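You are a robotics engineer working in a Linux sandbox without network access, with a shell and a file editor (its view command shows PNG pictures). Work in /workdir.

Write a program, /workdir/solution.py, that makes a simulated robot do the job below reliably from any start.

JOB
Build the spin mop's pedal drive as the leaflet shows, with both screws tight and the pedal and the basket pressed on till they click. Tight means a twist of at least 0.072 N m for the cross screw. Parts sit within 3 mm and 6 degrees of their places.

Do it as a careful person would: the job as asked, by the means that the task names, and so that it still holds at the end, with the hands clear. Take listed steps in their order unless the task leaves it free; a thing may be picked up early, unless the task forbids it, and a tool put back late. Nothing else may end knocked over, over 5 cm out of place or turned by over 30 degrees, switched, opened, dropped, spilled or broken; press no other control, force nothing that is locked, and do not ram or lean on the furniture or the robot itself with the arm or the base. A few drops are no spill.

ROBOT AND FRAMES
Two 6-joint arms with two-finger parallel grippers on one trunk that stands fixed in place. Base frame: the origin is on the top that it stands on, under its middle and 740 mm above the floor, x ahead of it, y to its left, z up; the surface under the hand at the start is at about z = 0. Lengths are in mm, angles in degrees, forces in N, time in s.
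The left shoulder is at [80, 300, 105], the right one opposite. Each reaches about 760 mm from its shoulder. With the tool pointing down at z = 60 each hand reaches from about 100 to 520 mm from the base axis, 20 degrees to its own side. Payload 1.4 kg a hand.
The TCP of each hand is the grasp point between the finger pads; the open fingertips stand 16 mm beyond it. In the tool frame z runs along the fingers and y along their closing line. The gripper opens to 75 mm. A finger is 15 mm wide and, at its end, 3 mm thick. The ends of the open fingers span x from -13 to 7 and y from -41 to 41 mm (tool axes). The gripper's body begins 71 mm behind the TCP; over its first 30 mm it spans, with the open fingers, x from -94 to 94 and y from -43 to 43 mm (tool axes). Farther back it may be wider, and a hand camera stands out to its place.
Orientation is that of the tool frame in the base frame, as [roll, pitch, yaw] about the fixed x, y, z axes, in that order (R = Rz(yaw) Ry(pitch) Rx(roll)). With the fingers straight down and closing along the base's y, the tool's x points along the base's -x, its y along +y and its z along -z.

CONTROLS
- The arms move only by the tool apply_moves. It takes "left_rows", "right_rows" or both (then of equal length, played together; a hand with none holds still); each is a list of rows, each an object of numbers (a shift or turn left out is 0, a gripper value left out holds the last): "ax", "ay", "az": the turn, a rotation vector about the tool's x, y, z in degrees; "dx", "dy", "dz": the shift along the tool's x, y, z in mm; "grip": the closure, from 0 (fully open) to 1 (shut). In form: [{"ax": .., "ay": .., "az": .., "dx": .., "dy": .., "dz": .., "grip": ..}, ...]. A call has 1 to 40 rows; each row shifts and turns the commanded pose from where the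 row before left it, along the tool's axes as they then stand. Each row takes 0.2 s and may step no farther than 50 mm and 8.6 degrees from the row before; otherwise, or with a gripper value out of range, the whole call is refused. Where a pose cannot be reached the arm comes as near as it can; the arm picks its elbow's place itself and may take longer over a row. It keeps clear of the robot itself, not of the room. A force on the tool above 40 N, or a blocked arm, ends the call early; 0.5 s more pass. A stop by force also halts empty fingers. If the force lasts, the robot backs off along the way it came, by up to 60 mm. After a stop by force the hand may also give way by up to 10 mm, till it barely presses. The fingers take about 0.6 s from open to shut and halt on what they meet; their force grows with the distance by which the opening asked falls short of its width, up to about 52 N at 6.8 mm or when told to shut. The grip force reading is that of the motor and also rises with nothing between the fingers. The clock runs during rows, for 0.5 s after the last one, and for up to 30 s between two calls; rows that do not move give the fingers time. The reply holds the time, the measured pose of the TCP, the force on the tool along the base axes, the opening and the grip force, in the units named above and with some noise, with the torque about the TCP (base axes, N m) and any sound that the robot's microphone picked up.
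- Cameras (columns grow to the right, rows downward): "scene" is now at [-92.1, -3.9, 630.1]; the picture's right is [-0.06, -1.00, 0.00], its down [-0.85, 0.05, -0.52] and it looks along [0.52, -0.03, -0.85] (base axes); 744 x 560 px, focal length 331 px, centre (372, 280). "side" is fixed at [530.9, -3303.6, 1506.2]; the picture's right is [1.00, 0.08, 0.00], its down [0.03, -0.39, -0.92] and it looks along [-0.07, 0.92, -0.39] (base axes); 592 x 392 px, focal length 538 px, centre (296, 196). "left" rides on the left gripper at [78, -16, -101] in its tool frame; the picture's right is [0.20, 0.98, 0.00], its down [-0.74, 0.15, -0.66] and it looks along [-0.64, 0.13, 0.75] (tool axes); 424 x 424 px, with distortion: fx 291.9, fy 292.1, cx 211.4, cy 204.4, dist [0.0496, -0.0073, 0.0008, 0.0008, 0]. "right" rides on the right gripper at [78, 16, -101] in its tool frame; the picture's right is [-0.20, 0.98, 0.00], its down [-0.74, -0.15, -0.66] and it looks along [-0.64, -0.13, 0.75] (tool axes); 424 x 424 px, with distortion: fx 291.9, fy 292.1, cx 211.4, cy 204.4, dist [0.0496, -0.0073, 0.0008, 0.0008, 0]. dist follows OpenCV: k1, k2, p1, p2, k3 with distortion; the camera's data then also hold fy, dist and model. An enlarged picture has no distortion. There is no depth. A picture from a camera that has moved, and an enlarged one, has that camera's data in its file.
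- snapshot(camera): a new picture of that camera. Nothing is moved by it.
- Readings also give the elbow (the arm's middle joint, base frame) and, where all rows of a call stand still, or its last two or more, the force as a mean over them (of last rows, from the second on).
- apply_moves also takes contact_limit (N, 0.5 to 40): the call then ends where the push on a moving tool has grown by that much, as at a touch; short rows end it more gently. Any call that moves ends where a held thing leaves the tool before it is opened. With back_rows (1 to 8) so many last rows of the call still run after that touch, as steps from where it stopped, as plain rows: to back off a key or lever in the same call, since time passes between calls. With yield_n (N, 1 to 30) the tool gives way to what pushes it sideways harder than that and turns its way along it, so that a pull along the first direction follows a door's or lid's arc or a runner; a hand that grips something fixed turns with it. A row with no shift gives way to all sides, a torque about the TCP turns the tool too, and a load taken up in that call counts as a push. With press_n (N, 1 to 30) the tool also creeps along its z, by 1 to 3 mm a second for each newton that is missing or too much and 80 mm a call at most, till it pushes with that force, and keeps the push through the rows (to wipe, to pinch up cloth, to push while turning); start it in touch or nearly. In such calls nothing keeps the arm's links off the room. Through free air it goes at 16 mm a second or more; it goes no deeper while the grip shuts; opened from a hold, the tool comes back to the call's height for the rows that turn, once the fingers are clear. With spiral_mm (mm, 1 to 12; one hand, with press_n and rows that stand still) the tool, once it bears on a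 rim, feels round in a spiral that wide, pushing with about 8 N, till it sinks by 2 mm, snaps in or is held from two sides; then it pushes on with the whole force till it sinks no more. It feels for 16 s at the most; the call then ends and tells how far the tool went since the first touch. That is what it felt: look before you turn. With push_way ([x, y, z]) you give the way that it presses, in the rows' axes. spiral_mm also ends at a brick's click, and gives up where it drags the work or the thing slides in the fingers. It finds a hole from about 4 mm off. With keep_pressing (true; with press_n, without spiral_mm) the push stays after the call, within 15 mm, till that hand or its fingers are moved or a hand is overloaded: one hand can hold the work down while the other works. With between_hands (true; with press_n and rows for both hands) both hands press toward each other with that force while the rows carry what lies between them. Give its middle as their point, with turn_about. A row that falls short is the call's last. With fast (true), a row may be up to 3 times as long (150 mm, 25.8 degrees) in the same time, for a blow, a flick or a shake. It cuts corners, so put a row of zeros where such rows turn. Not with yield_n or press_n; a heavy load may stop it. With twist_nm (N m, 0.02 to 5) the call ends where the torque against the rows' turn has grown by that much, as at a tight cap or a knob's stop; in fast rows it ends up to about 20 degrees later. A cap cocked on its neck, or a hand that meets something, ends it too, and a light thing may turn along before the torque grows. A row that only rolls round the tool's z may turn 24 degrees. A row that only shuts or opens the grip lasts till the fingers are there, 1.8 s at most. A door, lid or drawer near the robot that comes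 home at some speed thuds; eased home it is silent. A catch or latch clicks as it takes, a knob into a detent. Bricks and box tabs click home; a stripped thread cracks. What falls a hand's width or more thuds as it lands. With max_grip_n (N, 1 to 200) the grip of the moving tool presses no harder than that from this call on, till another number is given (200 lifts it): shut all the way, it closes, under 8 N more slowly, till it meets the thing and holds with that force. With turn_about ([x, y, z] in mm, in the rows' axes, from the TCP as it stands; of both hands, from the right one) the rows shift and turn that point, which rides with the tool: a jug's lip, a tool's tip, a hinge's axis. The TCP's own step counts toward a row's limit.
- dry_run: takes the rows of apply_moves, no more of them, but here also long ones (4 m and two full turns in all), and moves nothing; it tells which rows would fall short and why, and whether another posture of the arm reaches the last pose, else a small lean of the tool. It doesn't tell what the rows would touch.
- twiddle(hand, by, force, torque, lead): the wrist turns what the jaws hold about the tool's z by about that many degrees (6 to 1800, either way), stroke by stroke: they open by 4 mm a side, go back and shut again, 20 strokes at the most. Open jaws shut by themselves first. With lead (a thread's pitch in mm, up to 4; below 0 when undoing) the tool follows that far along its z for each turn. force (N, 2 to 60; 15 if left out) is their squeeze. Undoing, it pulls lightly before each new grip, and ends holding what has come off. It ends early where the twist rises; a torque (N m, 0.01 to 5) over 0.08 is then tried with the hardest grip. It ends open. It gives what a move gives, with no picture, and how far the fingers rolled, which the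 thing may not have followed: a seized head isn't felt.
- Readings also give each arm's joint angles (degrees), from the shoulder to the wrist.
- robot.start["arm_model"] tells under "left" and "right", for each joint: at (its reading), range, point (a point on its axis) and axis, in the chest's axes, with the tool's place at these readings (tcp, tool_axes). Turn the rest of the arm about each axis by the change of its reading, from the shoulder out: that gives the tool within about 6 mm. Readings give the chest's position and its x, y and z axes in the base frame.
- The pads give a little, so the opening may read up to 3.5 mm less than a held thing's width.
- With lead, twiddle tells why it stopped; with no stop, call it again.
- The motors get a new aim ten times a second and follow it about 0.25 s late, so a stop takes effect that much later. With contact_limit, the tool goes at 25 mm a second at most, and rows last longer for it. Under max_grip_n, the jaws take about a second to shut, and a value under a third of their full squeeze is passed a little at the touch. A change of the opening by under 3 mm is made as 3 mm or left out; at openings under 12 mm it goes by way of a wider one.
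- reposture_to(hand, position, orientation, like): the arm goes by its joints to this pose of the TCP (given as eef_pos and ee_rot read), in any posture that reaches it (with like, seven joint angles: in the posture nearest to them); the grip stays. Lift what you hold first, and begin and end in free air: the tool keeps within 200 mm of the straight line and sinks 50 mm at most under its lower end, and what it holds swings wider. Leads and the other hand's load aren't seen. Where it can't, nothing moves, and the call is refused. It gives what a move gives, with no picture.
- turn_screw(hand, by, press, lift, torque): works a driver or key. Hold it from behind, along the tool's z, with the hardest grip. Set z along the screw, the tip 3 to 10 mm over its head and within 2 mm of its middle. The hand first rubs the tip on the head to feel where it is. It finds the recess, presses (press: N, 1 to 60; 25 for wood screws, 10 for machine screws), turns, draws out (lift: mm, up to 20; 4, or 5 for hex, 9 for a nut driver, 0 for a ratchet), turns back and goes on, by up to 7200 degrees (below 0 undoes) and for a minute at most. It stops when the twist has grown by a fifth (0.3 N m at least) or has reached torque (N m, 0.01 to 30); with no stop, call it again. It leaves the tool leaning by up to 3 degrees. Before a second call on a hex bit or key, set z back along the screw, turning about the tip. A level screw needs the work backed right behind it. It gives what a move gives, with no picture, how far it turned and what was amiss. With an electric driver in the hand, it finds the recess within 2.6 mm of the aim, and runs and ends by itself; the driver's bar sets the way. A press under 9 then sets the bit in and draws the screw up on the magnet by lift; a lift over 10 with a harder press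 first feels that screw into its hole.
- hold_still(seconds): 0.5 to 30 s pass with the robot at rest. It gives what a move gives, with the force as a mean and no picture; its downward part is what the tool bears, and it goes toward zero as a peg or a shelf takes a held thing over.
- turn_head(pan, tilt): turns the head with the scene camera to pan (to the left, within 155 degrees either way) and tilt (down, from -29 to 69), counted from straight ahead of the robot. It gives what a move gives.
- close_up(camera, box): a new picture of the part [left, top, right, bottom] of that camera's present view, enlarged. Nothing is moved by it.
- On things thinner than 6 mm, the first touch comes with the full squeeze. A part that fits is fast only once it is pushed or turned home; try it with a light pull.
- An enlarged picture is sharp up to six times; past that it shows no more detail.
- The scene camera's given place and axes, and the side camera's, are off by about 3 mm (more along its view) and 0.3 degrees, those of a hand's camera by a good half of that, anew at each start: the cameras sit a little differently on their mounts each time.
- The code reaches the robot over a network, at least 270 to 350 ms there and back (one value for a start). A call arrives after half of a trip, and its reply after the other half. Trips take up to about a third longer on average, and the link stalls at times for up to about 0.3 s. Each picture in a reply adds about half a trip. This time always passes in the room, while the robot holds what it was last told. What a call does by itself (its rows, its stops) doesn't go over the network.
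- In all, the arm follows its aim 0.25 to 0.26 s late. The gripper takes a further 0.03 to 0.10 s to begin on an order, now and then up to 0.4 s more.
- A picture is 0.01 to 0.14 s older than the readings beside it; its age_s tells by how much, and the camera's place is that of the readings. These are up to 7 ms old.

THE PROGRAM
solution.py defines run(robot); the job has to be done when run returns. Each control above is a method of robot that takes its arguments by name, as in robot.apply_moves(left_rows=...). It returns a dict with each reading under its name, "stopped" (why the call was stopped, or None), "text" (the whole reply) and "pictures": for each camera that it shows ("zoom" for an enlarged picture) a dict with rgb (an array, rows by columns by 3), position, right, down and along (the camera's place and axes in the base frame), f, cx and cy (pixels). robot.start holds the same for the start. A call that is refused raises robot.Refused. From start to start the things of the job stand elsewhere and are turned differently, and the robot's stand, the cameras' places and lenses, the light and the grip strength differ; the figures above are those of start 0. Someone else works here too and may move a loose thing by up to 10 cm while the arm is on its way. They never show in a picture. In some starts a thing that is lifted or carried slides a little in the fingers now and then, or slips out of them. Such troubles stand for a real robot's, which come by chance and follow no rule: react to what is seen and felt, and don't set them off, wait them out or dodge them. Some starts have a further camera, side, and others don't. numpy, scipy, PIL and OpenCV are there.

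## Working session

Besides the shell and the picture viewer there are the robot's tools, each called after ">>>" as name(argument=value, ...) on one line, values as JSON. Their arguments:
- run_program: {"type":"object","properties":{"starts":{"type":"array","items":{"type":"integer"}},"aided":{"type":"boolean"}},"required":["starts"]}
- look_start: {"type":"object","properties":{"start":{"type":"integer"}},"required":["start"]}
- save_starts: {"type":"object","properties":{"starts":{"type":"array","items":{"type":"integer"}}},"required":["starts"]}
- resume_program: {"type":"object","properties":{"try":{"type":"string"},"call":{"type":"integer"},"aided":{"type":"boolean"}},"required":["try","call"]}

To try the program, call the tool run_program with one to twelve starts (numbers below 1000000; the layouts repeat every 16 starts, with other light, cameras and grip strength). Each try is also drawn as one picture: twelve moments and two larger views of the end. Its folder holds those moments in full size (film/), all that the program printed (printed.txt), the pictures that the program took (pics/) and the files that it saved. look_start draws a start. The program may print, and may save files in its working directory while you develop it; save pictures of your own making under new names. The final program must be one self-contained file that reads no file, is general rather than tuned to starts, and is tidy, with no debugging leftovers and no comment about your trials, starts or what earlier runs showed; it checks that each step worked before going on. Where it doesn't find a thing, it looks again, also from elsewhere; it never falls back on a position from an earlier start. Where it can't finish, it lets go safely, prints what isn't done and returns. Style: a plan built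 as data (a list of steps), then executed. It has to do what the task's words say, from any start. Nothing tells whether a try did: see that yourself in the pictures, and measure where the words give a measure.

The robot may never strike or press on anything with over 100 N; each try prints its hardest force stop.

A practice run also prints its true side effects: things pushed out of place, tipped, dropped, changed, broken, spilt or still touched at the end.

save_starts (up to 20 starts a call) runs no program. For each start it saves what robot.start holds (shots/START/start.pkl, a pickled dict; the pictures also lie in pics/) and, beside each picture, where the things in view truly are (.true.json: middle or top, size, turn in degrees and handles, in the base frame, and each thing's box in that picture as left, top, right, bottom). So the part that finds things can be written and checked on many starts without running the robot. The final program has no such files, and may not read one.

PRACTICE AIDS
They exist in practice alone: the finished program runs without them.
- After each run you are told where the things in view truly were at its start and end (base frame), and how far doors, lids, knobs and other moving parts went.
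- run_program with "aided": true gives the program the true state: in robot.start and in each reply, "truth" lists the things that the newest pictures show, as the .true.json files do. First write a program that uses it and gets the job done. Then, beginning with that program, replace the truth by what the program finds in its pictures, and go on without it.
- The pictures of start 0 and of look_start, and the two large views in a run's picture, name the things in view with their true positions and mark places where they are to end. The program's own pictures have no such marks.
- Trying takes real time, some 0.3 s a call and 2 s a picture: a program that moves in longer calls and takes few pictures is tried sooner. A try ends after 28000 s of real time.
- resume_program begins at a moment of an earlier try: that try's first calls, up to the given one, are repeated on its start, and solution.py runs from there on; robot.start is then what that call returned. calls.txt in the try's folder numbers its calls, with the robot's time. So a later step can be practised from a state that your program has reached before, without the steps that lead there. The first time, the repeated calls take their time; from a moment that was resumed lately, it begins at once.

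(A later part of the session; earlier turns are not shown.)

```bash
cd /workdir; cat src/e_see.py src/f_body.py
```

```text
# ---------------------------------------------------------------- pictures

def tint(colour, rgb):
    """How much white-balanced pixels (the table is 1, 1, 1) look like the colour, from 0 to 1."""
    r, g, b = rgb[..., 0], rgb[..., 1], rgb[..., 2]
    level = (r + g + b) / 3 + 0.05
    pale = np.clip((0.5 - (rgb.max(-1) - rgb.min(-1)) / level) / 0.2, 0, 1)
    if colour == "teal":
        value = (np.minimum(g, b + 0.1 * level) - r - 1.5 * np.maximum(0, b - g - 0.12 * level)) / level / 0.55
    elif colour == "yellow":
        value = (np.minimum(r, g / 0.8) - b) / level / 0.9 * np.clip((g / (r + 0.01) - 0.66) / 0.08, 0, 1)
    elif colour == "wood":
        value = (r - b) / level / 0.55 * np.clip((g / (r + 0.01) - 0.48) / 0.08, 0, 1)
    elif colour == "red":
        value = (r - 1.35 * np.maximum(g, b)) / level / 0.7
    elif colour == "blue":
        value = (b - np.maximum(r, 1.15 * g)) / level / 0.45
    elif colour == "black":
        value = (0.85 - level) / 0.4 * pale
    else:
        value = (level - 0.85) / 0.6 * pale
    return np.clip(value, 0, 1)


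def sample(image, pixels):
    """Bilinear values of the image at a grid of pixels."""
    grid = pixels.astype(np.float32)
    return cv2.remap(image, grid[..., 0], grid[..., 1], cv2.INTER_LINEAR, borderMode=cv2.BORDER_REPLICATE)


def blurred(image, sigma):
    return cv2.GaussianBlur(image, (0, 0), sigma)


def slopes(image):
    return [cv2.Sobel(image, cv2.CV_32F, 1 - k, k, scale=1 / 8) for k in (0, 1)]


class View:
    """An undistorted picture with its lens; 'pose' is the best guess of where the camera stood."""

    def __init__(self, picture, where, white=None, covers=(), camera=None):
        self.raw, self.camera = picture["rgb"], camera
        self.f, self.centre = float(picture["f"]), np.array([picture["cx"], picture["cy"]]) - 0.5
        self.size = np.array(self.raw.shape[1::-1])
        self.pose, self.covers = where, covers
        self.white = self.table_colour() if white is None else white
        self.rgb = self.raw.astype(np.float32) / self.white.astype(np.float32)
        self.tints, self.levels = {}, {}

    def table_colour(self):
        """The commonest grey that is not dark."""
        pixels = cv2.blur(self.raw, (5, 5))[::4, ::4].reshape(-1, 3).astype(float)
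        grey = pixels[(np.ptp(pixels, axis=1) < 0.22 * pixels.mean(1)) & (pixels.mean(1) > 75)]
        return np.median(grey, axis=0) if len(grey) > 50 else np.full(3, 135.0)

    @cached_property
    def grain(self):
        """The slope that mere noise gives."""
        return float(np.median(norm(np.dstack(slopes(blurred(self.rgb, 0.9)))[::3, ::3], axis=2)))

    @cached_property
    def free(self):
        """The pixels that none of the covering outlines (the robot's own body) takes."""
        mask = np.ones(self.raw.shape[:2], np.uint8)
        for points in self.covers:
            ahead = points[points[:, 2] > 10]
            if len(ahead) > 2:
                cv2.fillConvexPoly(mask, cv2.convexHull(self.pixel(ahead).clip(-2e4, 2e4).round().astype(np.int32)), 0)
        return mask

    @cached_property
    def speckle(self):
        """Small grey marks on grey ground, as bare metal makes them."""
        smooth = blurred(self.rgb, 0.7)
        ground = cv2.medianBlur(self.raw, 31) / self.white.astype(np.float32)
        grey = (np.ptp(smooth, axis=2) < 0.3 * smooth.mean(2) + 0.03) & (np.ptp(ground, axis=2) < 0.25 * ground.mean(2))
        return np.clip(np.abs(smooth.mean(2) / (ground.mean(2) + 0.02) - 1) / 0.25 - 0.15, 0, 1) * grey

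    @cached_property
    def strange(self):
        """The pixels that show neither the bare table nor a shadow on it."""
        smooth = blurred(self.rgb, 1.2)
        level = smooth.mean(2)
        return cv2.morphologyEx(((np.ptp(smooth, axis=2) > 0.22 * level) | (level < 0.42)).astype(np.uint8), cv2.MORPH_OPEN, np.ones((3, 3)))

    def tinted(self, colour):
        if colour not in self.tints:
            self.tints[colour] = tint(colour, blurred(self.rgb, 0.7))
        return self.tints[colour]

    def features(self, colour, scale):
        """At a reduced scale: the edges' direction (as a doubled angle) and the slope of the tint."""
        if (colour, scale) not in self.levels:
            small = cv2.resize(self.rgb, None, fx=scale, fy=scale, interpolation=cv2.INTER_AREA)
            gx, gy = slopes(blurred(small, 0.6))
            strength = (gx * gx + gy * gy).sum(2)
            layers = [layer.sum(2) / (strength + 0.04 ** 2) for layer in (gx * gx - gy * gy, 2 * gx * gy)]
            layers += [-3 * g for g in slopes(tint(colour, small))] if colour else [0 * strength] * 2
            free = cv2.resize(self.free, small.shape[1::-1], interpolation=cv2.INTER_NEAREST)
            self.levels[colour, scale] = blurred(np.dstack(layers) * free[..., None], 0.7)
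        return self.levels[colour, scale]

    def pixel(self, local):
        return self.centre + self.f * local[..., :2] / np.maximum(local[..., 2:], 1.0)

    def project(self, points):
        return self.pixel(carry(inv(self.pose), points))

    def rays(self, pixels):
        offsets = (np.asarray(pixels, float) - self.centre) / self.f
        return np.concatenate([offsets, np.ones_like(offsets[..., :1])], -1) @ self.pose[:3, :3].T

    def on_level(self, pixels, z):
        ways = self.rays(pixels)
        return self.pose[:3, 3] + ways * ((z - self.pose[2, 3]) / np.minimum(ways[..., 2:], -1e-3))

    def shows(self, pixels, margin=3):
        column, row = np.moveaxis(pixels.round().clip(0, self.size - 1).astype(int), -1, 0)
        return ((pixels > margin) & (pixels < self.size - 1 - margin)).all(-1) & (self.free[row, column] > 0)


class Edges:
    """The edge points of a shape at the pose T that a view shows, given other things that may hide them."""

    def __init__(self, view, shape, T, others=(), most=500):
        self.view, self.shape = view, shape
        points, tangents, n1, n2, kind = shape.marks
        eye = carry(inv(T), view.pose[:3, 3])
        ways = unit(eye - points)
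        f1, f2 = (n1 * ways).sum(1), (n2 * ways).sum(1)
        contour = np.where(kind == WIRE, True, (f1 * f2 < 0) & (kind != OPENING))
        use = contour | np.where(kind == OPENING, f2 > 0.2, (f1 > 0) & (f2 > 0) & (kind == SHARP))
        use &= np.abs((tangents * ways).sum(1)) < 0.97
        pick = np.flatnonzero(use)
        pick = pick[np.linspace(0, len(pick) - 1, min(len(pick), 3 * most)).astype(int)]
        points, tangents, n1, n2, kind, ways, contour = (x[pick] for x in (points, tangents, n1, n2, kind, ways, contour))
        outward = unit(np.cross(tangents, ways))
        outward *= np.sign(np.where(kind == WIRE, n1[:, 2], (outward * (n1 + n2)).sum(1)) + 1e-9)[:, None]
        points = points + outward * np.abs(n1[:, 2:]) * (kind == WIRE)[:, None]
        lifted = points + 0.12 * outward * contour[:, None] + 0.3 * ways
        shown = ~shape.hides(lifted, ways)
        whole = shown.sum()
        shown &= view.shows(view.project(carry(T, points)))
        for other, place in others:
            into = inv(place) @ T
            shown[shown] = ~other.hides(carry(into, lifted[shown]), ways[shown] @ into[:3, :3].T)
        self.share = shown.sum() / max(whole, 1)
        keep = np.flatnonzero(shown)
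        keep = keep[np.linspace(0, len(keep) - 1, min(len(keep), most)).astype(int)]
        self.index = pick[keep]
        self.points, self.tangents, self.outward = points[keep], tangents[keep], outward[keep]
        gap = 0.2 + 2.5 * norm(eye - shape.centre) / view.f
        self.outline = contour[keep] & ~shape.hides(self.points + gap * self.outward + 60 * ways[keep], -ways[keep])

    def drawn(self, local):
        """Pixels and outward normals of the points, with the shape at this pose in the camera's frame."""
        at = self.view.pixel(carry(local, self.points))
        along = self.view.pixel(carry(local, self.points + 0.1 * self.tangents)) - at
        normal = unit(along[:, ::-1] * [1, -1])
        out = self.view.pixel(carry(local, self.points + 0.1 * self.outward)) - at
        return at, normal * np.sign((normal * out).sum(1) + 1e-12)[:, None]

    def search(self, local, reach):
        """Looks along each point's normal for the picture's edge: its pixel, the normal and a weight."""
        at, normal = self.drawn(local)
        steps = np.arange(-np.ceil(reach) - 4, np.ceil(reach) + 4.1, 0.5)
        line = at[:, None] + normal[:, None] * steps[:, None]
        side = (normal[:, ::-1] * [1, -1])[:, None]
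        colours = sum(sample(self.view.rgb, line + k * side) for k in (-1, 0, 1)) / 3
        slope = norm(gaussian_filter1d(colours, 1.6, axis=1, order=1), axis=2) * 2
        score = slope / (slope + 0.12)
        if self.shape.colour:
            own = sample(self.view.tinted(self.shape.colour), line)
            inner, outer = np.roll(own, 5, 1), np.roll(own, -5, 1)
            change = np.clip(inner - outer, 0, 1)
            score *= np.where(self.outline[:, None], 0.15 + 0.85 * change, 0.1 + 0.4 * np.maximum(inner, outer))
        peak = (slope >= np.roll(slope, 1, 1)) & (slope > np.roll(slope, -1, 1)) & (np.abs(steps) <= reach)
        best = np.argmax(score * peak * np.exp(-0.5 * (steps / (0.7 * reach)) ** 2), axis=1).clip(1, len(steps) - 2)
        rows = np.arange(len(at))
        left, mid, right = slope[rows, best - 1], slope[rows, best], slope[rows, best + 1]
        offset = steps[best] + 0.25 * np.clip((right - left) / np.maximum(2 * mid - left - right, 1e-6), -2, 2)
        found = at + normal * offset[:, None]
        clear = peak[rows, best] & (mid > max(0.012, 2.2 * min(self.view.grain, 0.015))) & self.view.shows(found, 2)
        return found, normal, score[rows, best] * clear

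    def terms(self, local, found, normal, weight, spread):
        """Normal equations for a twist of the shape in its own frame, and the points' misses in pixels."""
        p = carry(local, self.points)
        miss = ((found - self.view.pixel(p)) * normal).sum(1)
        pull = np.c_[normal, -(normal * p[:, :2]).sum(1) / p[:, 2]] * (self.view.f / p[:, 2:]) @ local[:3, :3]
        J = np.c_[pull, np.cross(self.points, pull)]
        w = weight * np.clip(1 - (miss / spread) ** 2, 0, 1) ** 2
        return (J.T * w) @ J, J.T @ (w * miss), miss


@dataclass
class Fit:
    """A shape fitted to a picture: its pose, the share of its outline and of all its edges that the picture
    bears out, the share of them that is in sight, and the information on the pose."""
    view: View
    pose: np.ndarray
    outline: float = 0.0
    edges: float = 0.0
    share: float = 0.0
    information: np.ndarray = field(default_factory=lambda: np.zeros((6, 6)))

    def __post_init__(self):
        self.local = inv(self.view.pose) @ self.pose
        self.merit = (self.outline + self.edges) / 2


def fit(view, shape, start, spread, reach, others=(), axes=np.eye(3)):
    """Refines a pose on the edges. 'spread' is the start's doubt along and about the axes;
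    'reach' is how far, in mm, the edges are sought at first."""
    into = adjoint(pose(axes.T @ start[:3, :3]) @ pose(at=-shape.centre))
    stiffness = into.T @ np.diag(1 / spread ** 2) @ into
    T = start
    for stage, share in enumerate((1, 0.7, 0.45, 0.25, 0.12, 0, 0)):
        if stage in (0, 2, 5):
            edges = Edges(view, shape, T, others)
            if len(edges.points) < 12:
                return Fit(view, start)
        local = inv(view.pose) @ T
        pixels = max(2.5, min(45, share * reach * view.f / max(carry(local, shape.centre)[2], 50)))
        found, normal, weight = edges.search(local, pixels)
        trust = min(1, 150 / len(weight)) / (0.15 * pixels) ** 2
        for narrow in (1.6, 1.0, 0.7):
            H, push, miss = edges.terms(inv(view.pose) @ T, found, normal, weight * trust, narrow * pixels)
            T = T @ from_twist(np.linalg.solve(H + stiffness, push - stiffness @ to_twist(inv(start) @ T)))
    borne = (np.abs(miss) < 1.3) & (weight > 0.03)
    outline = (borne & (weight > 0.05))[edges.outline].mean() if edges.outline.sum() > 12 else borne.mean()
    return Fit(view, T, outline, borne.mean(), edges.share, H)


def sweep(view, shape, T, reach, others=(), level=True):
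    """Slides the shape's edges over the picture by up to 'reach' mm. Gives the best score and the pose there,
    at the same height or, if not 'level', at the same distance."""
    edges = Edges(view, shape, T, others, 250)
    if len(edges.points) < 12:
        return 0.0, T
    local = inv(view.pose) @ T
    middle = carry(local, shape.centre)
    scale = 2 ** (np.round(2 * np.log2(min(1, max(middle[2], 50) / (view.f * shape.grain * 0.8)))) / 2)
    at, normal = edges.drawn(local)
    at = ((at + 0.5) * scale - 0.5).round().astype(int)
    low, span = at.min(0), int(reach * view.f / max(middle[2], 50) * scale) + 1
    template = np.zeros((*(at.max(0) - low + 1)[::-1], 4), np.float32)
    nx, ny = normal.T
    np.add.at(template, tuple((at - low).T[::-1]), np.c_[nx * nx - ny * ny, 2 * nx * ny, normal * edges.outline[:, None]])
    window = cv2.warpAffine(view.features(shape.colour, scale), np.float32([[1, 0, span - low[0]], [0, 1, span - low[1]]]),
                            (template.shape[1] + 2 * span, template.shape[0] + 2 * span), flags=cv2.INTER_NEAREST)
    _, score, _, best = cv2.minMaxLoc(cv2.matchTemplate(window, template, cv2.TM_CCORR) / len(at))
    pixel, centre = view.pixel(middle) + (np.array(best) - span) / scale, carry(T, shape.centre)
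    there = view.on_level(pixel, centre[2]) if level else view.pose[:3, 3] + view.rays(pixel) * middle[2]
    return score, pose(at=there - centre) @ T


def locate(view, shape, starts, reach, spread, others=(), axes=np.eye(3), level=True):
    """The best fit of a shape from several start poses, each of which may be off by 'reach' mm."""
    swept = sorted((sweep(view, shape, T, reach, others, level) for T in starts), key=lambda s: -s[0])
    if reach > 15:
        near = carry(swept[0][1], shape.centre)
        swept = [sweep(view, shape, pose(at=near - carry(T, shape.centre)) @ T, 0.3 * shape.radius + 3, others, level) for T in starts]
        swept.sort(key=lambda s: -s[0])
    fits = [fit(view, shape, T, spread, 1.5 * shape.grain + 0.03 * shape.radius, others, axes) for _, T in swept[:3]]
    return max(fits, key=lambda f: f.merit)


# ---------------------------------------------------------------- the robot's body

FINGER = np.array([[14.9, -3.5, 3.0], [-14.1, -35.5, 7.7], [-61.0, -80.0, 28.0]])  # tool z, x of the slanted edge, thickness
STRAIGHT_EDGE, FINGERS_SEEM_NEARER = 6.5, 1.4
FOLDED = radians([0, -35, 25, -25, 0, 0])
MAST = [Solid(rect(-25, 25, -25, 25), rect(-190, -140, -25, 25), 0, 560, edged=False), slab(-50, 42, -45, 45, 25)]
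ARM_BASE = [post(48, 110), slab(-42, 42, -104, 104, 6)]


def fingers(width, sections=2):
    """The fingers' shape in the tool's frame."""
    solids = []
    for side, k in product((1, -1), range(sections)):
        outer, inner = (rect(far, STRAIGHT_EDGE, *sorted([side * width / 2, side * (width / 2 + thick)])) for _, far, thick in FINGER[k:k + 2])
        solids.append(Solid(inner, outer, FINGER[k + 1, 0], FINGER[k, 0]))
    return Shape(solids, "black", 0.6)


def gripper_balls(hand, width):
    """Balls that fill the gripper, in the tool's frame: x, y, z, radius and the room that each should have."""
    balls = []
    for z in (14.4, 11, 7, 2, -4, -11, -20, -32, -46):
        far, r = np.interp(-z, -FINGER[:, 0], FINGER[:, 1]), np.interp(-z, -FINGER[:, 0], FINGER[:, 2]) / 2
        xs = np.linspace(far + r, STRAIGHT_EDGE - r, 2 + int((STRAIGHT_EDGE - far - 2 * r) / (2.2 * r + 2)))
        balls += [(x, side * (width / 2 + r), z, r, 1.5 + r / 2) for x in xs for side in (1, -1)]
    balls += [(x, y, -85, 17, 8) for x in (-78, -52, -26, -2) for y in (-36, -12, 12, 36)]
    balls += [(-44, 0, -125, 38, 12), (-44, 0, -165, 42, 15), (78, -16 * SIDES[hand], -101, 20, 8)]
    return np.array(balls + [(x, -10 * SIDES[hand], -120, 14, 8) for x in (20, 50)])


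def arm_balls(frames):
    """Balls that fill an arm from its shoulder to its wrist, for the frames that 'chain' gives."""
    steps = np.linspace(0, 1, 6)[:, None]
    links = steps * LINKS[2], FOREARM - (1 - steps) * [205, 0, 0], [[55, 0, -30], [55, 0, -80]]
    centres = np.concatenate([carry(frame, points) for frame, points in zip(frames[1:4], links)], -2)
    return centres, np.array([50, 40, 36, 36, 42, 55, 48, 38, 34, 34, 38, 46, 42, 42.0])


def arm_outlines(frames, hand, width):
    """Clouds of points whose hulls cover what the arm hides in a picture."""
    star = unit(np.array([v for v in product((-1, 0, 1), repeat=3) if any(v)], float))
    centres, radii = arm_balls(frames)
    balls = gripper_balls(hand, width)
    centres, radii = np.r_[centres, carry(frames[-1], balls[:, :3])], np.r_[radii, balls[:, 3]] + 10
    last = len(centres) - 1
    groups = [[k, k + 1] for k in range(11)] + [range(14, last - 4), [11, 12, 13, last - 4, last - 3], [last - 2, last - 1, last]]
    clouds = [(centres[group, None] + radii[group, None, None] * star).reshape(-1, 3) for group in map(list, groups)]
    return clouds + [carry(foot_of(hand), solid.corners) for solid in ARM_BASE]


class Obstacles:
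    """What a hand keeps clear of: the table, convex solids, the balls of the other arm and clutter of unknown shape."""

    def __init__(self, placed, balls, clutter):
        planes = [np.resize(np.c_[s.normals, -s.offsets], (10, 4)) @ inv(T) for solids, T in placed for s in solids]
        self.planes, self.balls, self.clutter = np.array(planes, np.float32), balls, clutter

    def room(self, points, radii):
        """The free distance around each ball."""
        spots = points.reshape(-1, 3).astype(np.float32)
        low, high = spots.min(0), spots.max(0)
        least = (self.planes[..., :3] * np.where(self.planes[..., :3] > 0, low, high)).sum(2) + self.planes[..., 3]
        free = np.minimum(spots[:, 2], self.clutter.distance(spots))
        for planes in self.planes[least.max(1) < 80]:
            free = np.minimum(free, (planes[:, :3] @ spots.T + planes[:, 3:]).max(0))
        for centre, radius in zip(*self.balls):
            if norm(centre - centre.clip(low, high)) < radius + 80:
                free = np.minimum(free, norm(spots - centre, axis=1) - radius)
        return free.reshape(points.shape[:-1]) - radii


class Clutter:
    """A map of the places where something other than bare table or a known thing was seen."""
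    CELL, CORNER, SIZE, HEIGHT = 4.0, np.array([-200.0, -900.0]), (300, 450), 33.0

    def __init__(self):
        self.taken = np.zeros(self.SIZE, bool)
        self.apart = np.full(self.SIZE, 1e3, np.float32)
        self.cells = np.dstack([np.dstack(np.indices(self.SIZE)) * self.CELL + self.CORNER, np.full(self.SIZE, 10.0)])

    def update(self, view, strange, known):
        pixels = view.project(self.cells)
        seen = view.shows(pixels) & (sample(known, pixels) == 0)
        self.taken = np.where(seen, sample(strange, pixels) > 0, self.taken)
        self.apart = cv2.distanceTransform((~self.taken).astype(np.uint8), cv2.DIST_L2, 5).clip(0, 250) * self.CELL

    def distance(self, points):
        i, j = ((points[:, :2] - self.CORNER) / self.CELL).round().clip(0, np.array(self.SIZE) - 1).astype(int).T
        aside, above = self.apart[i, j] - self.CELL, points[:, 2] - self.HEIGHT
        return np.where((aside > 0) & (above > 0), np.hypot(aside, above), np.maximum(aside, above))
```

```bash
cd /workdir; cat src/g_model.py src/h_arm.py
```

```text
# ---------------------------------------------------------------- calibration

@dataclass
class Sighting:
    """A thing's pose in a camera's frame and its covariance, with the arm's joints and the side that their play was on.
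    'spot' numbers the thing's place on the table; 'lie' is its pose in that place's frame."""
    camera: str
    q: np.ndarray
    slack: np.ndarray
    local: np.ndarray
    covariance: np.ndarray
    spot: int
    lie: np.ndarray


class Calibration:
    """The errors of both arms and of the cameras, estimated together with the places of the things seen at rest."""
    OFFSETS, FOOT, MOUNT, PLAY = slice(0, 6), slice(6, 12), slice(12, 18), slice(18, 24)
    ARM_DOUBT = np.r_[radians([1.5, 3, 3, 3, 3, 3]), doubt(14, [0.5, 0.5, 0.1]), doubt(0.4, 0.2), radians([0.06] * 6)]
    ARM_GUESS = np.r_[np.zeros(18), radians([0.11, 0.02, 0.02, 0.02, 0.02, 0.02])]
    WOBBLE = doubt(0.45, 0.13)
    HOME = radians([0, 25, -13, -12, 0, 0])

    def __init__(self, start):
        self.head = picture_pose(start["pictures"]["scene"])
        self.mounts = {hand: inv(read_pose(start, hand)) @ picture_pose(start["pictures"][hand]) for hand in SIDES}
        self.guess = np.r_[self.ARM_GUESS, self.ARM_GUESS, np.zeros(6)]
        self.doubt = np.r_[self.ARM_DOUBT, self.ARM_DOUBT, doubt([3, 3, 5], 0.3)]
        self.x, self.sightings, self.eyes = self.guess.copy(), [], {hand: [] for hand in SIDES}

    def errors(self, hand, x=None):
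        return (self.x if x is None else x)[0 if hand == "left" else 24:][:24]

    def foot(self, hand, x=None):
        return foot_of(hand) @ from_twist(self.errors(hand, x)[self.FOOT])

    def offsets(self, hand, slack, x=None):
        errors = self.errors(hand, x)
        return errors[self.OFFSETS] + errors[self.PLAY] * slack

    def frames(self, hand, q, slack=0, x=None):
        return chain(self.foot(hand, x), q + self.offsets(hand, slack, x))

    def mount(self, hand, x=None):
        return from_twist(self.errors(hand, x)[self.MOUNT]) @ self.mounts[hand]

    def camera(self, name, q=None, slack=0, x=None):
        if name == "scene":
            return self.head @ from_twist((self.x if x is None else x)[48:54])
        return self.frames(name, q, slack, x)[-1] @ self.mount(name, x)

    def add_mount(self, hand, eye):
        """Takes in a measurement of where a hand's camera sits on its tool."""
        self.eyes[hand].append(eye)
        self.mounts[hand][:3, 3] = np.median(self.eyes[hand], axis=0)

    def new_spot(self, T, spread):
        """Opens a place on the table near the pose T, within so many mm, and gives its number."""
        place = [T[0, 3], T[1, 3], yaw_of(T)]
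        self.x, self.guess = np.r_[self.x, place], np.r_[self.guess, place]
        self.doubt = np.r_[self.doubt, spread, spread, spread / 50]
        return (len(self.x) - 54) // 3 - 1

    def spot(self, number, x=None):
        return flat(*(self.x if x is None else x)[54:].reshape(-1, 3)[number].T)

    def add(self, sighting):
        """Takes the sighting in, and gives the thing's pose as the camera that saw it has it."""
        self.sightings.append(sighting)
        self.solve()
        resting = self.spot(sighting.spot) @ sighting.lie
        seen = self.camera(sighting.camera, sighting.q, sighting.slack) @ sighting.local
        wobble = np.diag(self.WOBBLE ** 2)
        return resting @ from_twist(wobble @ np.linalg.solve(wobble + sighting.covariance, to_twist(inv(resting) @ seen)))

    def solve(self):
        groups = []
        for name in {s.camera for s in self.sightings}:
            own = [s for s in self.sightings if s.camera == name]
            wobble = np.diag(self.WOBBLE ** 2)
            groups.append((name, *(np.array([getattr(s, key) for s in own]) for key in ("q", "slack", "local", "spot", "lie")),
                           np.linalg.inv(np.linalg.cholesky([s.covariance + wobble for s in own]))))

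        def misses(x):
            rows = [(weights @ to_twist(inv(self.spot(spots, x) @ lies) @ self.camera(name, q, slack, x) @ local)[..., None])[..., 0]
                    for name, q, slack, local, spots, lies, weights in groups]
            home = [(self.frames(hand, self.HOME, 0, x)[-1] - chain(foot_of(hand), self.HOME)[-1])[:3, 3] / 4 for hand in SIDES]
            return np.concatenate(rows + [np.concatenate(home)[None]])

        for _ in range(6):
            miss = misses(self.x)
            J = np.stack([(misses(self.x + 1e-3 * nudge) - miss) * 1e3 for nudge in np.diag(self.doubt)], -1)
            prior, step = (self.x - self.guess) / self.doubt, np.zeros(len(self.x))
            for again in range(4):
                left = miss + J @ step
                weight = 1 / (1 + (left ** 2).mean(1) / 4) if again else np.ones(len(miss))
                A, b = (J * np.sqrt(weight)[:, None, None]).reshape(-1, len(step)), (miss * np.sqrt(weight)[:, None]).ravel()
                step = -np.linalg.solve(A.T @ A + np.eye(len(step)), A.T @ b + prior)
            self.x = self.x + step * self.doubt
            if np.abs(step[:54]).max() < 0.3:
                break


# ---------------------------------------------------------------- moving an arm

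class Arm:
    """One arm. 'q' is what its joints read and 'aim' what they were last told; poses are true ones, by the calibration.
    The joints stick: each stops short by a lag, which is learnt for both directions and added to the next order."""

    def __init__(self, robot, hand, model):
        self.robot, self.hand, self.model = robot, hand, model
        self.lag = radians([[-0.22, -0.43, -0.3, -0.19, -0.37, -0.28], [0.22, 0.65, 0.35, 0.21, 0.33, 0.3]])
        self.q, self.aim, self.slack = None, None, np.zeros(6)
        self.load, self.squeeze = None, None
        self.read(robot.start)

    def read(self, reply):
        q = solve_joints(foot_of(self.hand), read_pose(reply, self.hand))
        if self.q is not None:
            self.slack = np.clip(self.slack - (q - self.q) / radians(0.13), -1, 1)
        self.q, self.width, self.reply = q, reply[self.hand + "_width"], reply

    @property
    def frames(self):
        return self.model.frames(self.hand, self.q, self.slack)

    @property
    def pose(self):
        return self.frames[-1]

    @property
    def force(self):
        return np.array(self.reply[self.hand + "_contact_force"])

    def joints_for(self, T):
        """What the joints read when the tool has gone from here to the poses T."""
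        true = solve_joints(self.model.foot(self.hand), T)
        travel = true - self.q - self.model.offsets(self.hand, self.slack)
        return true - self.model.offsets(self.hand, np.clip(self.slack - travel / radians(0.03), -1, 1))

    def levers(self, point):
        """How a point that rides with the tool moves with each joint."""
        return np.array([np.cross(F[:3, axis], point - F[:3, 3]) for F, axis in zip(self.frames, AXES)]).T

    def anchor(self):
        """Tells the arm to be where it is, so that the aim is known."""
        self.aim, place = self.q, {key: self.reply[f"{self.hand}_{name}"] for key, name in (("position", "eef_pos"), ("orientation", "ee_rot"))}
        self.read(self.robot.reposture_to(hand=self.hand, **place))

    def send(self, aims, width=None, **options):
        """Plays rows through these aims of the joints. Tells whether all of them ran."""
        if self.aim is None:
            self.anchor()
        poses = chain(foot_of(self.hand), np.r_[[self.aim], aims])[-1]
        steps = to_twist(inv(poses[:-1]) @ poses[1:]) * [1, 1, 1, 180 / pi, 180 / pi, 180 / pi]
        rows = [dict(zip(("dx", "dy", "dz", "ax", "ay", "az"), step)) for step in steps.tolist()]
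        if width is not None:
            rows = [dict(row, grip=float(np.clip(1 - width / 75, 0, 1))) for row in rows]
        for first in range(0, len(rows), 40):
            self.read(self.robot.apply_moves(**{self.hand + "_rows": rows[first:first + 40]}, **options))
            if self.reply["stopped"] or any("out of reach" in key for key in self.reply):
                self.aim = None
                return False
        self.aim = aims[-1]
        return True

    def led(self, path):
        """The aims that make the joints follow a path."""
        travel = np.diff(np.r_[[self.q], path], axis=0)
        ahead = np.cumsum(travel[::-1], axis=0)[::-1]
        way = np.tanh(np.where(np.abs(travel) > radians(0.1), travel, ahead[0]) / radians(0.06))
        return path - self.lag.mean(0) + way * (self.lag[1] - self.lag[0]) / 2

    def follow(self, path, width=None, free=True):
        """Moves along a path of joint readings. In free air the lags are learnt from where it ends."""
        if leeway(path).min() < 0:
            raise Trouble(f"the {self.hand} hand cannot reach that far")
        last = path[-1] - np.r_[[self.q], path][max(len(path) - 3, 0)]
        if not self.send(self.led(path), width):
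            raise Trouble(f"the {self.hand} arm was stopped: {self.reply['stopped'] or 'out of reach'}")
        for j in np.flatnonzero((np.abs(last) > radians(0.1)) & free):
            side = int(last[j] < 0)
            self.lag[side, j] += 0.3 * np.clip(self.q[j] - self.aim[j] - self.lag[side, j], -0.008, 0.008)

    def between(self, A, B, step):
        """Poses on the straight way from A to B, at most 'step' mm apart."""
        twist = to_twist(inv(A) @ B)
        n = int(max(norm(twist[:3]), 250 * norm(twist[3:])) / step) + 1
        return np.array([A @ from_twist(twist * k / n) for k in range(1, n + 1)])

    def line(self, T, step=15, width=None, free=True):
        self.follow(self.joints_for(self.between(self.pose, T, step)), width, free)

    def lifted(self, T, height):
        """The posture from which the shoulder alone lets the tool down by this much, to the pose T."""
        q = self.joints_for(T)
        return q - np.eye(6)[1] * height / norm(T[:2, 3] - self.model.frames(self.hand, q)[1][:2, 3])

    def hover(self, T, height, step=8):
        self.line(self.model.frames(self.hand, self.lifted(T, height), self.slack)[-1], step)

    def settle(self, T, point, within=0.45):
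        """Moves the wrist till the shoulder alone would let a point of the tool down to where the pose T has it."""
        for tries in range(10):
            here = carry(self.pose, point)
            levers = self.levers(here)
            step = np.linalg.solve(levers[:, [1, 3, 4]], carry(T, point) - here)[1:]
            step *= np.abs(step) * norm(levers[:, 3:5], axis=0) > within + 0.04 * tries
            if not step.any():
                return
            self.follow(self.q + np.r_[0, 0, 0, step, 0][None])

    def sink(self, T, point, patience=1.5):
        """Lets a point of the tool down by the shoulder alone, to the height that the pose T has it at, or till the
        shoulder has fallen behind by 'patience' degrees. Gives how far it has stayed above that height."""
        behind, aim = 0.0, self.led(self.q[None])[0]
        aim[1] = self.q[1] - self.lag[0, 1] - radians(0.2)
        for _ in range(60):
            here = carry(self.pose, point)
            above, lever = here[2] - carry(T, point)[2], -self.levers(here)[2, 1]
            if above < 0.8 or behind > radians(patience):
                break
            step = np.clip(0.7 * above / lever, radians(0.25), radians(0.6 + 100 / lever))
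            aim = aim + step * np.eye(6)[1]
            if not self.send(aim[None]):
                break
            moved = (here[2] - carry(self.pose, point)[2]) / lever
            behind = 0.0 if moved > 0.6 * step else behind + step - moved
        return carry(self.pose, point)[2] - carry(T, point)[2]

    def set_fingers(self, width, squeeze=None):
        options = {} if squeeze in (None, self.squeeze) else {"max_grip_n": squeeze}
        self.squeeze = squeeze or self.squeeze
        if self.aim is None:
            self.anchor()
        self.send(self.aim[None], width, **options)
```

```bash
cd /workdir; cat src/i_bench.py src/j_move.py
```

```text
# ---------------------------------------------------------------- knowing where things are

@dataclass(eq=False)
class Thing:
    """'place' is its pose on the table, or in its parent (a thing or a hand) while it rides on that; None while it is not known."""
    name: str
    kind: Kind
    place: np.ndarray = None
    parent: object = None
    spot: int = None

    @property
    def pose(self):
        return self.place if self.parent is None else self.parent.pose @ self.place

    @property
    def middle(self):
        return carry(self.pose, self.kind.shape.centre)

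    def turned(self, axis, most, step=2.0):
        """Its pose, and those turned about an axis through its middle by up to 'most' degrees either way."""
        angles = radians(np.arange(0, most + 0.1, step))
        turns = pose(Rotation.from_rotvec(np.outer(np.r_[angles, -angles[1:]], axis)).as_matrix())
        return pose(at=self.middle) @ turns @ pose(at=-self.middle) @ self.pose

    def put(self, place, parent=None):
        self.place, self.parent, self.spot = place, parent, None


def peaks(image, most, floor):
    """The rows and columns of an image's highest local maxima."""
    found = np.argwhere((image == cv2.dilate(image, np.ones((9, 9), np.uint8))) & (image > floor))
    return found[np.argsort(-image[tuple(found.T)])][:most]


def paint(mask, view, points):
    """Fills the outline that the points have in the view."""
    ahead = carry(inv(view.pose), points)
    ahead = ahead[ahead[:, 2] > 10]
    if len(ahead) > 2:
        cv2.fillConvexPoly(mask, cv2.convexHull(view.pixel(ahead).clip(-2e4, 2e4).round().astype(np.int32)), 1)


class Bench:
    """The robot's arms and cameras, and what they have found out about the things on the table."""
    GOOD = 0.6

    def __init__(self, robot):
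        self.robot, self.model, self.clutter = robot, Calibration(robot.start), Clutter()
        self.arms = {hand: Arm(robot, hand, self.model) for hand in SIDES}
        self.lenses = {name: View(robot.start["pictures"][name], np.eye(4)) for name in ("scene", *SIDES)}
        table = kinds()
        self.things = {name: Thing(name, table[name.rstrip(" 12")]) for name in (
            "leaflet", "housing", "cover", "basket", "white gear", "yellow gear", "spindle", "bar", "pedal", "rest", "spring",
            "screw 1", "screw 2")}

    def known(self, *but):
        return [thing for thing in self.things.values() if thing.place is not None and thing not in but]

    def obstacles(self, arm, *but, parked=True):
        """What is in the way of an arm, with the other arm folded up or where it now is."""
        other = next(a for a in self.arms.values() if a is not arm)
        frames = self.model.frames(other.hand, FOLDED) if parked else other.frames
        centres, radii = arm_balls(frames)
        balls = gripper_balls(other.hand, other.width)[-21:]
        placed = [(thing.kind.blocks, thing.pose) for thing in self.known(arm.load, *but)] + [(MAST, np.eye(4))]
        placed += [(ARM_BASE, foot_of(hand)) for hand in SIDES]
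        return Obstacles(placed, (np.r_[centres, carry(frames[-1], np.r_[balls[:, :3], [[-8, 0, -10], [-30, 0, -45]]])],
                                  np.r_[radii, balls[:, 3], 45, 55]), self.clutter)

    # ------------------------------------------------------------ taking pictures

    def camera(self, name):
        arm = self.arms.get(name)
        return self.model.camera(name, arm.q, arm.slack) if arm else self.model.camera(name)

    def viewed(self, name, picture):
        where = self.camera(name)
        clouds = [cloud for hand, arm in self.arms.items() if hand != name for cloud in arm_outlines(arm.frames, hand, arm.width)]
        clouds += [solid.corners for solid in MAST]
        return View(picture, where, self.lenses[name].white, [carry(inv(where), cloud) for cloud in clouds], name)

    def zoomed(self, name, corner, size):
        box = np.r_[corner, corner + size].round(2).tolist()
        return self.robot.close_up(camera=name, box=box)["pictures"]["zoom"]

    def picture(self, name, centre=None, radius=None):
        """A view of a ball around this centre, as near as the camera has it, or all that the camera sees."""
        lens = self.lenses[name]
        size, middle = lens.size.astype(float), lens.size / 2
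        if centre is not None:
            local = carry(inv(self.camera(name)), centre)
            spread = 2 * radius * lens.f * norm(local) / max(local[2], 30) ** 2
            size, middle = size * np.clip(spread / size.min(), 1 / 6, 1), lens.pixel(local)
        return self.viewed(name, self.zoomed(name, np.clip(middle - size / 2, 0, lens.size - size), size))

    def overview(self):
        """The scene camera's whole view, at twice the size."""
        half = self.lenses["scene"].size / 2
        tiles = [[self.zoomed("scene", half * [i, j], half) for i in (0, 1)] for j in (0, 1)]
        return self.viewed("scene", dict(tiles[0][0], rgb=np.vstack([np.hstack([t["rgb"] for t in row]) for row in tiles])))

    def hiding(self, view, thing, at):
        """The shapes that may stand between the camera and a thing near this point."""
        eye, others = view.pose[:3, 3], []
        way = unit(at - eye)
        for other in self.known(thing):
            along = (other.middle - eye) @ way
            aside = norm(other.middle - eye - along * way)
            if aside < other.kind.shape.radius + thing.kind.shape.radius and along < norm(at - eye) + 100:
                others.append((other.kind.shape, other.pose))
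        arm = self.arms.get(view.camera)
        return others + ([(fingers(arm.width), arm.pose)] if arm else [])

    # ------------------------------------------------------------ looking at things whose place is roughly known

    def fitted(self, view, thing, starts, reach, spread):
        held = isinstance(thing.parent, Arm)
        others = self.hiding(view, thing, carry(starts[0], thing.kind.shape.centre))
        axes = thing.parent.pose[:3, :3] if thing.parent else np.eye(3)
        return locate(view, thing.kind.shape, starts, reach, spread, others, axes, level=not held)

    def best_twin(self, thing, found):
        """The best of the fits that are whole teeth apart."""
        kind, others = thing.kind, self.hiding(found.view, thing, carry(found.pose, thing.kind.shape.centre))
        twins = [fit(found.view, kind.shape, found.pose @ spin(k * kind.period / kind.twins), doubt(0.3, 0.5), 0, others)
                 for k in range(1, kind.twins)]
        return max([found] + twins, key=lambda f: f.edges)

    def note(self, thing, found):
        """Takes in a fit of a thing that rests on the table."""
        frame = levelled(found.pose @ inv(thing.kind.lie))
        if thing.spot is None or np.abs(to_twist(inv(self.model.spot(thing.spot)) @ frame) * [1, 1, 0, 0, 0, 50]).max() > self.error(found.view.camera):
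            thing.spot = self.model.new_spot(frame, 20)
        shape, eye = thing.kind.shape, inv(found.local)[:3, 3]
        depth = (eye - shape.centre) * 0.1 / shape.radius
        flaws = np.diag(np.r_[[0.1] * 3, [0.1 / shape.radius] * 3] ** 2) + np.pad(np.outer(depth, depth), (0, 3))
        covariance = np.linalg.inv(found.information + np.diag(doubt(100, 60) ** -2)) + flaws
        arm = self.arms.get(found.view.camera)
        q, slack = (arm.q, arm.slack) if arm else (np.zeros(6), np.zeros(6))
        thing.place = self.model.add(Sighting(found.view.camera, q, slack, found.local, covariance, thing.spot, thing.kind.lie))
        found.view.pose = self.camera(found.view.camera)
        for other in self.known(thing):
            if other.spot is not None:
                other.place = self.model.spot(other.spot) @ other.kind.lie

    def error(self, camera):
        """How far off, in mm, a thing may seem to this camera, by how well it is calibrated."""
        postures = len({tuple(s.q.round(1)) for s in self.model.sightings if s.camera == camera})
        return 5 if camera == "scene" else (45, 22, 14, 10, 7)[min(postures, 4)]

    def sight(self, camera, thing, reach=8, view=None):
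        """Looks at a thing where it should rest on the table. Tells whether it is there."""
        view = view or self.picture(camera, thing.middle, thing.kind.shape.radius + reach + 4)
        spread = doubt(max(2, reach / 3), [0.12 * reach + 0.5] * 2 + [3])
        found = self.fitted(view, thing, thing.turned(UP, 0.25 * reach), reach, spread)
        if self.GOOD / 2 < found.merit < 0.75:
            found = max(found, self.fitted(view, thing, [found.pose], 2, spread), key=lambda f: f.merit)
        if found.merit > self.GOOD and found.share > 0.2:
            self.note(thing, found)
        return found.merit > self.GOOD

    def sight_rider(self, view, thing, starts, reach, spread):
        """Looks at a thing that is held or lies on another one, and takes over its pose there. Gives the fit's merit."""
        found = self.fitted(view, thing, starts, reach, spread)
        if found.merit > self.GOOD:
            thing.place = inv(thing.parent.pose) @ found.pose
        return found.merit

    def find_mount(self, arm):
        """Finds where the hand's camera sits, from how it sees the fingers."""
        view = self.picture(arm.hand, arm.pose[:3, 3], arm.width / 2 + 22)
        found = locate(view, fingers(arm.width), [arm.pose], 6, doubt(3, 0.1), level=False)
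        if found.outline > 0.3:
            eye = inv(found.local)[:3, 3]
            self.model.add_mount(arm.hand, eye + FINGERS_SEEM_NEARER * unit(eye))

    # ------------------------------------------------------------ searching

    def silhouettes(self, view, *but):
        mask = np.zeros(view.raw.shape[:2], np.uint8)
        for thing in self.known(*but):
            for block in thing.kind.blocks[:1 if thing.name == "leaflet" else None]:
                paint(mask, view, carry(thing.pose, block.corners + 3 * unit(block.corners - block.centre)))
        return mask

    def find_leaflet(self, view):
        """Finds the leaflet by its three rows of four teal pictures, and then by its outline."""
        teal = blurred((view.tinted("teal") > 0.25).astype(np.float32), view.f / 70)
        inside = [(x, 0, z) for x in (-150, -50, 50, 150) for z in (48, 135, 210)]
        outside = [(x, 0, z) for x in (-150, -50, 50, 150) for z in (0, 275)] + [(x, 0, z) for x in (-225, 225) for z in (48, 135, 210)]
        x, y, yaw = (grid.ravel() for grid in np.mgrid[200:900:16, -700:700:16, -1.6:1.6:0.1])
        poses = flat(x, y, yaw + np.arctan2(y, x) - pi / 2)
        column, row = view.project(carry(poses @ CARD, inside + outside)).clip(0, view.size - 1).astype(int).T
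        best = poses[np.argmax(teal[row[:12], column[:12]].mean(0) - teal[row[12:], column[12:]].mean(0))]
        leaflet = self.things["leaflet"]
        found = self.fitted(view, leaflet, [best @ spin(angle) for angle in radians([0, -3, 3, -6, 6])], 15, doubt([9, 9, 1], [0.3, 0.3, 3]))
        leaflet.put(levelled(found.pose if found.merit > 0.4 else best))

    def table_top(self, view, grid):
        """Which points of a level grid the view shows on the table: within the hull of the grey ground before the wall."""
        pixels = view.project(grid)
        seen = view.shows(pixels) & (carry(inv(self.things["leaflet"].pose), grid)[..., 1] < 100)
        grey = cv2.erode((seen & (sample(view.strange, pixels) == 0)).astype(np.uint8), np.ones((5, 5)))
        _, labels, stats, _ = cv2.connectedComponentsWithStats(grey)
        hull, areas = np.zeros_like(grey), stats[:, cv2.CC_STAT_AREA] * (np.arange(len(stats)) > 0)
        if areas.any():
            cv2.fillConvexPoly(hull, cv2.convexHull(cv2.findNonZero((areas > 0.2 * areas.max())[labels].astype(np.uint8))), 1)
        return seen & (hull > 0)

    def candidates(self, view, thing):
        """Places where the view shows a patch of about the thing's colour and size."""
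        shape = thing.kind.shape
        cell = max(1.5, shape.radius / 12)
        x, y = np.mgrid[-120:900:cell, -800:800:cell]
        grid = np.dstack([x, y, np.full(x.shape, carry(thing.kind.lie, shape.centre)[2])])
        pixels = view.project(grid)
        usable = self.table_top(view, grid) & (sample(self.silhouettes(view, thing), pixels) == 0)
        patch = sample(view.tinted(shape.colour) if shape.colour else view.speckle, pixels)
        if thing.name == "basket":
            patch = np.maximum(patch - 0.35, sample(view.speckle, pixels))
        width = shape.radius / cell
        crowd = blurred(patch if shape.colour else np.maximum(patch, sample(view.strange, pixels)), 1.1 * width)
        lumps = blurred(patch * usable, 0.4 * width) - (0.8 if shape.colour else 1.5) * crowd
        return [grid[i, j] for i, j in peaks(lumps * usable, 6, 0.03)]

    def stands_out(self, found, shape):
        """How much more the fitted outline of a metal thing is marked inside than the ground around it."""
        view, inside = found.view, np.zeros(found.view.raw.shape[:2], np.uint8)
        paint(inside, view, carry(found.pose, shape.corners))
        apart = cv2.distanceTransform(1 - inside, cv2.DIST_L2, 3) * found.local[2, 3] / view.f
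        marks = norm(np.dstack(slopes(blurred(view.rgb, 1.0))), axis=2) / (view.rgb.mean(2) + 0.1) > 0.04 + 2 * view.grain
        return marks[inside > 0].mean() - 3 * (marks | (view.strange > 0))[(apart > 2.5) & (apart < 6)].mean()

    def search(self, view, thing):
        """Looks for a thing all over the view, and at the likely places closely. Tells whether it was found."""
        kind, metal = thing.kind, thing.kind.shape.colour is None
        turns = spin(np.linspace(0, kind.period, int(kind.period / radians(15 if metal else 5)) + 1, endpoint=False))
        centre = carry(kind.lie, kind.shape.centre) * [1, 1, 0]
        for point in self.candidates(view, thing):
            rough = self.fitted(view, thing, shift(*point[:2]) @ turns @ pose(at=-centre) @ kind.lie, 0.4 * kind.shape.radius,
                                doubt([4, 4, 1], [0.4, 0.4, 4]))
            if rough.merit < (0.4 if metal else 0.55):
                continue
            middle = carry(rough.pose, kind.shape.centre)
            near = self.picture(view.camera, middle, 1.3 * kind.shape.radius + 10)
            starts = shift(*middle) @ (turns if metal else turns[:1]) @ shift(*-middle) @ rough.pose
            found = self.fitted(near, thing, starts, 4, doubt([3, 3, 1.5], [0.6, 0.6, 4]))
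            if found.share > 0.4 and found.merit > 0.7 and found.merit + (self.stands_out(found, kind.shape) if metal else 0.5) > 1.25:
                thing.put(found.pose)
                self.note(thing, self.best_twin(thing, found))
                return True
        return False

    def survey(self, view):
        """Checks the loose things that the view should show, searches for the missing ones and maps the rest."""
        if self.things["leaflet"].place is None:
            self.find_leaflet(view)
        loose = [thing for thing in self.things.values() if not thing.parent and thing.name not in ("leaflet", "spring")]
        for thing in loose:
            if thing.place is None:
                self.search(view, thing)
        self.clutter.update(view, view.strange, self.silhouettes(view))


# ---------------------------------------------------------------- finding ways for the arms

PAST_FINGERS = spin(radians(-17), 0)


def strain(q):
    """How ill postures suit fine work; infinite where they cannot be had."""
    margin = degrees(leeway(q))
    return np.where(margin > 2.5, 12 / np.maximum(margin, 1) + (q[..., 4] / 0.7) ** 2 + (q[..., 5] / 2.5) ** 2, np.inf)


class Mover(Bench):
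    """Takes the hands from place to place, clear of everything."""

    def __init__(self, robot):
        super().__init__(robot)
        self.dice = np.random.default_rng(0)

    def room(self, arm, obstacles, q, width, load=None):
        """The least room, beyond what it needs, that any part of the arm and of its load has in these postures."""
        frames, balls = self.model.frames(arm.hand, q), gripper_balls(arm.hand, width)
        if load:
            balls = np.r_[balls, np.pad(carry(load.place, load.kind.hull), ((0, 0), (0, 2)))]
        centres, radii = arm_balls(frames)
        points = np.concatenate([carry(frames[-1], balls[:, :3]), centres[..., 3:, :]], -2)
        return obstacles.room(points, np.r_[balls[:, 3] + balls[:, 4], radii[3:] + 12]).min(-1)

    def margin(self, arm):
        return 12 + self.error(arm.hand) / 2

    def threaded(self, arm, postures):
        """A path through these postures, in steps that start and end gently."""
        dense = np.concatenate([np.linspace(a, b, 25)[1:] for a, b in zip(postures, postures[1:])])
        dense = gaussian_filter1d(np.r_[[postures[0]] * 4, dense, [postures[-1]] * 4], 1.0, axis=0, mode="nearest")
        poses = self.model.frames(arm.hand, dense)[-1]
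        steps = to_twist(inv(poses[:-1]) @ poses[1:])
        way = np.r_[0, np.cumsum(np.maximum(norm(steps[:, :3], axis=1) / 44, norm(steps[:, 3:], axis=1) / radians(7.5)))]
        speeds = next(v for v in (np.minimum(1, np.minimum(np.arange(n) + 1, n - np.arange(n)) / 4) for n in count(1)) if v.sum() >= way[-1])
        return np.array([np.interp(np.cumsum(speeds) / speeds.sum() * way[-1], way, joint) for joint in dense.T]).T

    def way_to(self, arm, goal, width):
        """The lowest path to a posture that keeps a margin, which shrinks near its ends; None if every path is blocked."""
        obstacles, margin = self.obstacles(arm, parked=False), self.margin(arm)
        ends = np.array([arm.q, goal])
        end_room = self.room(arm, obstacles, ends, width, arm.load)
        end_places = self.model.frames(arm.hand, ends)[-1][:, :3, 3]
        lifts = [ends - radians([0, angle, 0, -angle / 3, 0, 0]) for angle in (0, 7, 14, 24)]
        tucks = [lifts[2] + share * (FOLDED - lifts[2]) * [0, 1, 1, 1, 1, 0] for share in (0.35, 0.7, 1)]
        choices = [[ends[0], *vias, ends[1]] for vias in lifts] + [[ends[0], lifts[2][0], *vias, lifts[2][1], ends[1]] for vias in tucks]
        choices += [[ends[0], *vias, ends[1]] for vias in tucks]
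        best, most = None, -margin
        for postures in choices:
            path = self.threaded(arm, postures)
            if leeway(path).min() < 0:
                continue
            dense = np.r_[path, (path + np.r_[[arm.q], path[:-1]]) / 2]
            away = norm(self.model.frames(arm.hand, dense)[-1][:, None, :3, 3] - end_places, axis=2)
            spare = (self.room(arm, obstacles, dense, width, arm.load) - np.minimum(margin, (end_room + 0.15 * away - 1).min(1))).min()
            if spare >= 0:
                return path
            if spare > most and spare > -0.5 * margin:
                best, most = path, spare
        return best

    def travel(self, arm, goal, width=None):
        """Takes the arm to a posture, after the other one has made way."""
        for other in self.arms.values():
            if other is not arm and np.abs(other.q - FOLDED)[1:4].max() > 0.2:
                self.park(other)
        path = self.way_to(arm, goal, max(arm.width, width or 0))
        if path is None:
            raise Trouble(f"the {arm.hand} hand has no free way")
        arm.follow(path, width)

    def park(self, arm, swing=0.0):
        goal = FOLDED + [swing, 0, 0, 0, 0, 0]
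        if np.abs(arm.q - goal).max() > 0.03:
            path = self.way_to(arm, goal, arm.width)
            if path is None:
                raise Trouble(f"the {arm.hand} arm cannot be folded up")
            arm.follow(path)

    def vantage(self, arm, point, distances, novelty=0.0):
        """A posture from which the hand's camera looks at the point; 'novelty' favours those that differ from earlier ones."""
        n = 1500
        out = point - self.model.foot(arm.hand)[:3, 3]
        heading, pitch, roll = (radians(self.dice.uniform(*span, n)) for span in ((-75, 75), (12, 62), (135, 225)))
        looks = turn(2, np.arctan2(out[1], out[0]) + heading - pi / 2) @ turn(0, pi + pitch) @ turn(2, roll)
        tools = pose(looks, point) @ shift(z=-self.dice.uniform(*distances, n)) @ PAST_FINGERS @ inv(self.model.mount(arm.hand))
        q = arm.joints_for(tools)
        q = q[(strain(q) < 3) & (lean_of(tools @ pose(DOWN)) < radians(40))][:300]
        q = q[self.room(arm, self.obstacles(arm), q, arm.width, arm.load) > self.margin(arm)] if len(q) else q
        if not len(q):
            raise Trouble(f"the {arm.hand} hand finds no place to look from")
        earlier = np.array([s.q for s in self.model.sightings if s.camera == arm.hand] or [arm.q])
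        return q[np.argmin(strain(q) - novelty * norm((q[:, None] - earlier) * [1, 1.5, 1.5, 1.5, 1.5, 0.7], axis=2).min(1))]

    def acquaint(self, arm):
        """Calibrates an arm by looking at the larger things from several postures."""
        foot = self.model.foot(arm.hand)[:3, 3]
        marks = [thing for thing in self.known() if not thing.parent and thing.kind.shape.colour and thing.kind.shape.radius > 25]
        large = sorted((thing for thing in marks if thing.name in ("housing", "cover")), key=lambda thing: norm(thing.middle - foot))
        large = [thing for thing in large if norm(thing.middle - foot) < 560] or large[:1]
        for k in range(7):
            if self.error(arm.hand) < 8:
                return
            target = large[k % len(large)]
            self.travel(arm, self.vantage(arm, target.middle, (210, 300), novelty=4.0 * (k > 0)), 30)
            self.find_mount(arm)
            view = self.picture(arm.hand)
            if self.sight(arm.hand, target, self.error(arm.hand), view):
                for thing in marks:
                    if thing is not target and norm(view.project(thing.middle) - view.centre) < 0.36 * view.size[0]:
                        self.sight(arm.hand, thing, 12, view)
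        raise Trouble(f"the {arm.hand} hand's camera does not make out the housing")

    def take_stock(self):
        """Surveys the table from the head, with the arms swung aside for as long as something is missing."""
        for swing in (0, 40, -35):
            for arm in self.arms.values():
                self.park(arm, radians(swing) * SIDES[arm.hand])
            self.survey(self.overview())
            if all(thing.place is not None for thing in self.things.values() if thing.name != "spring"):
                break
        for arm in self.arms.values():
            self.park(arm)
```

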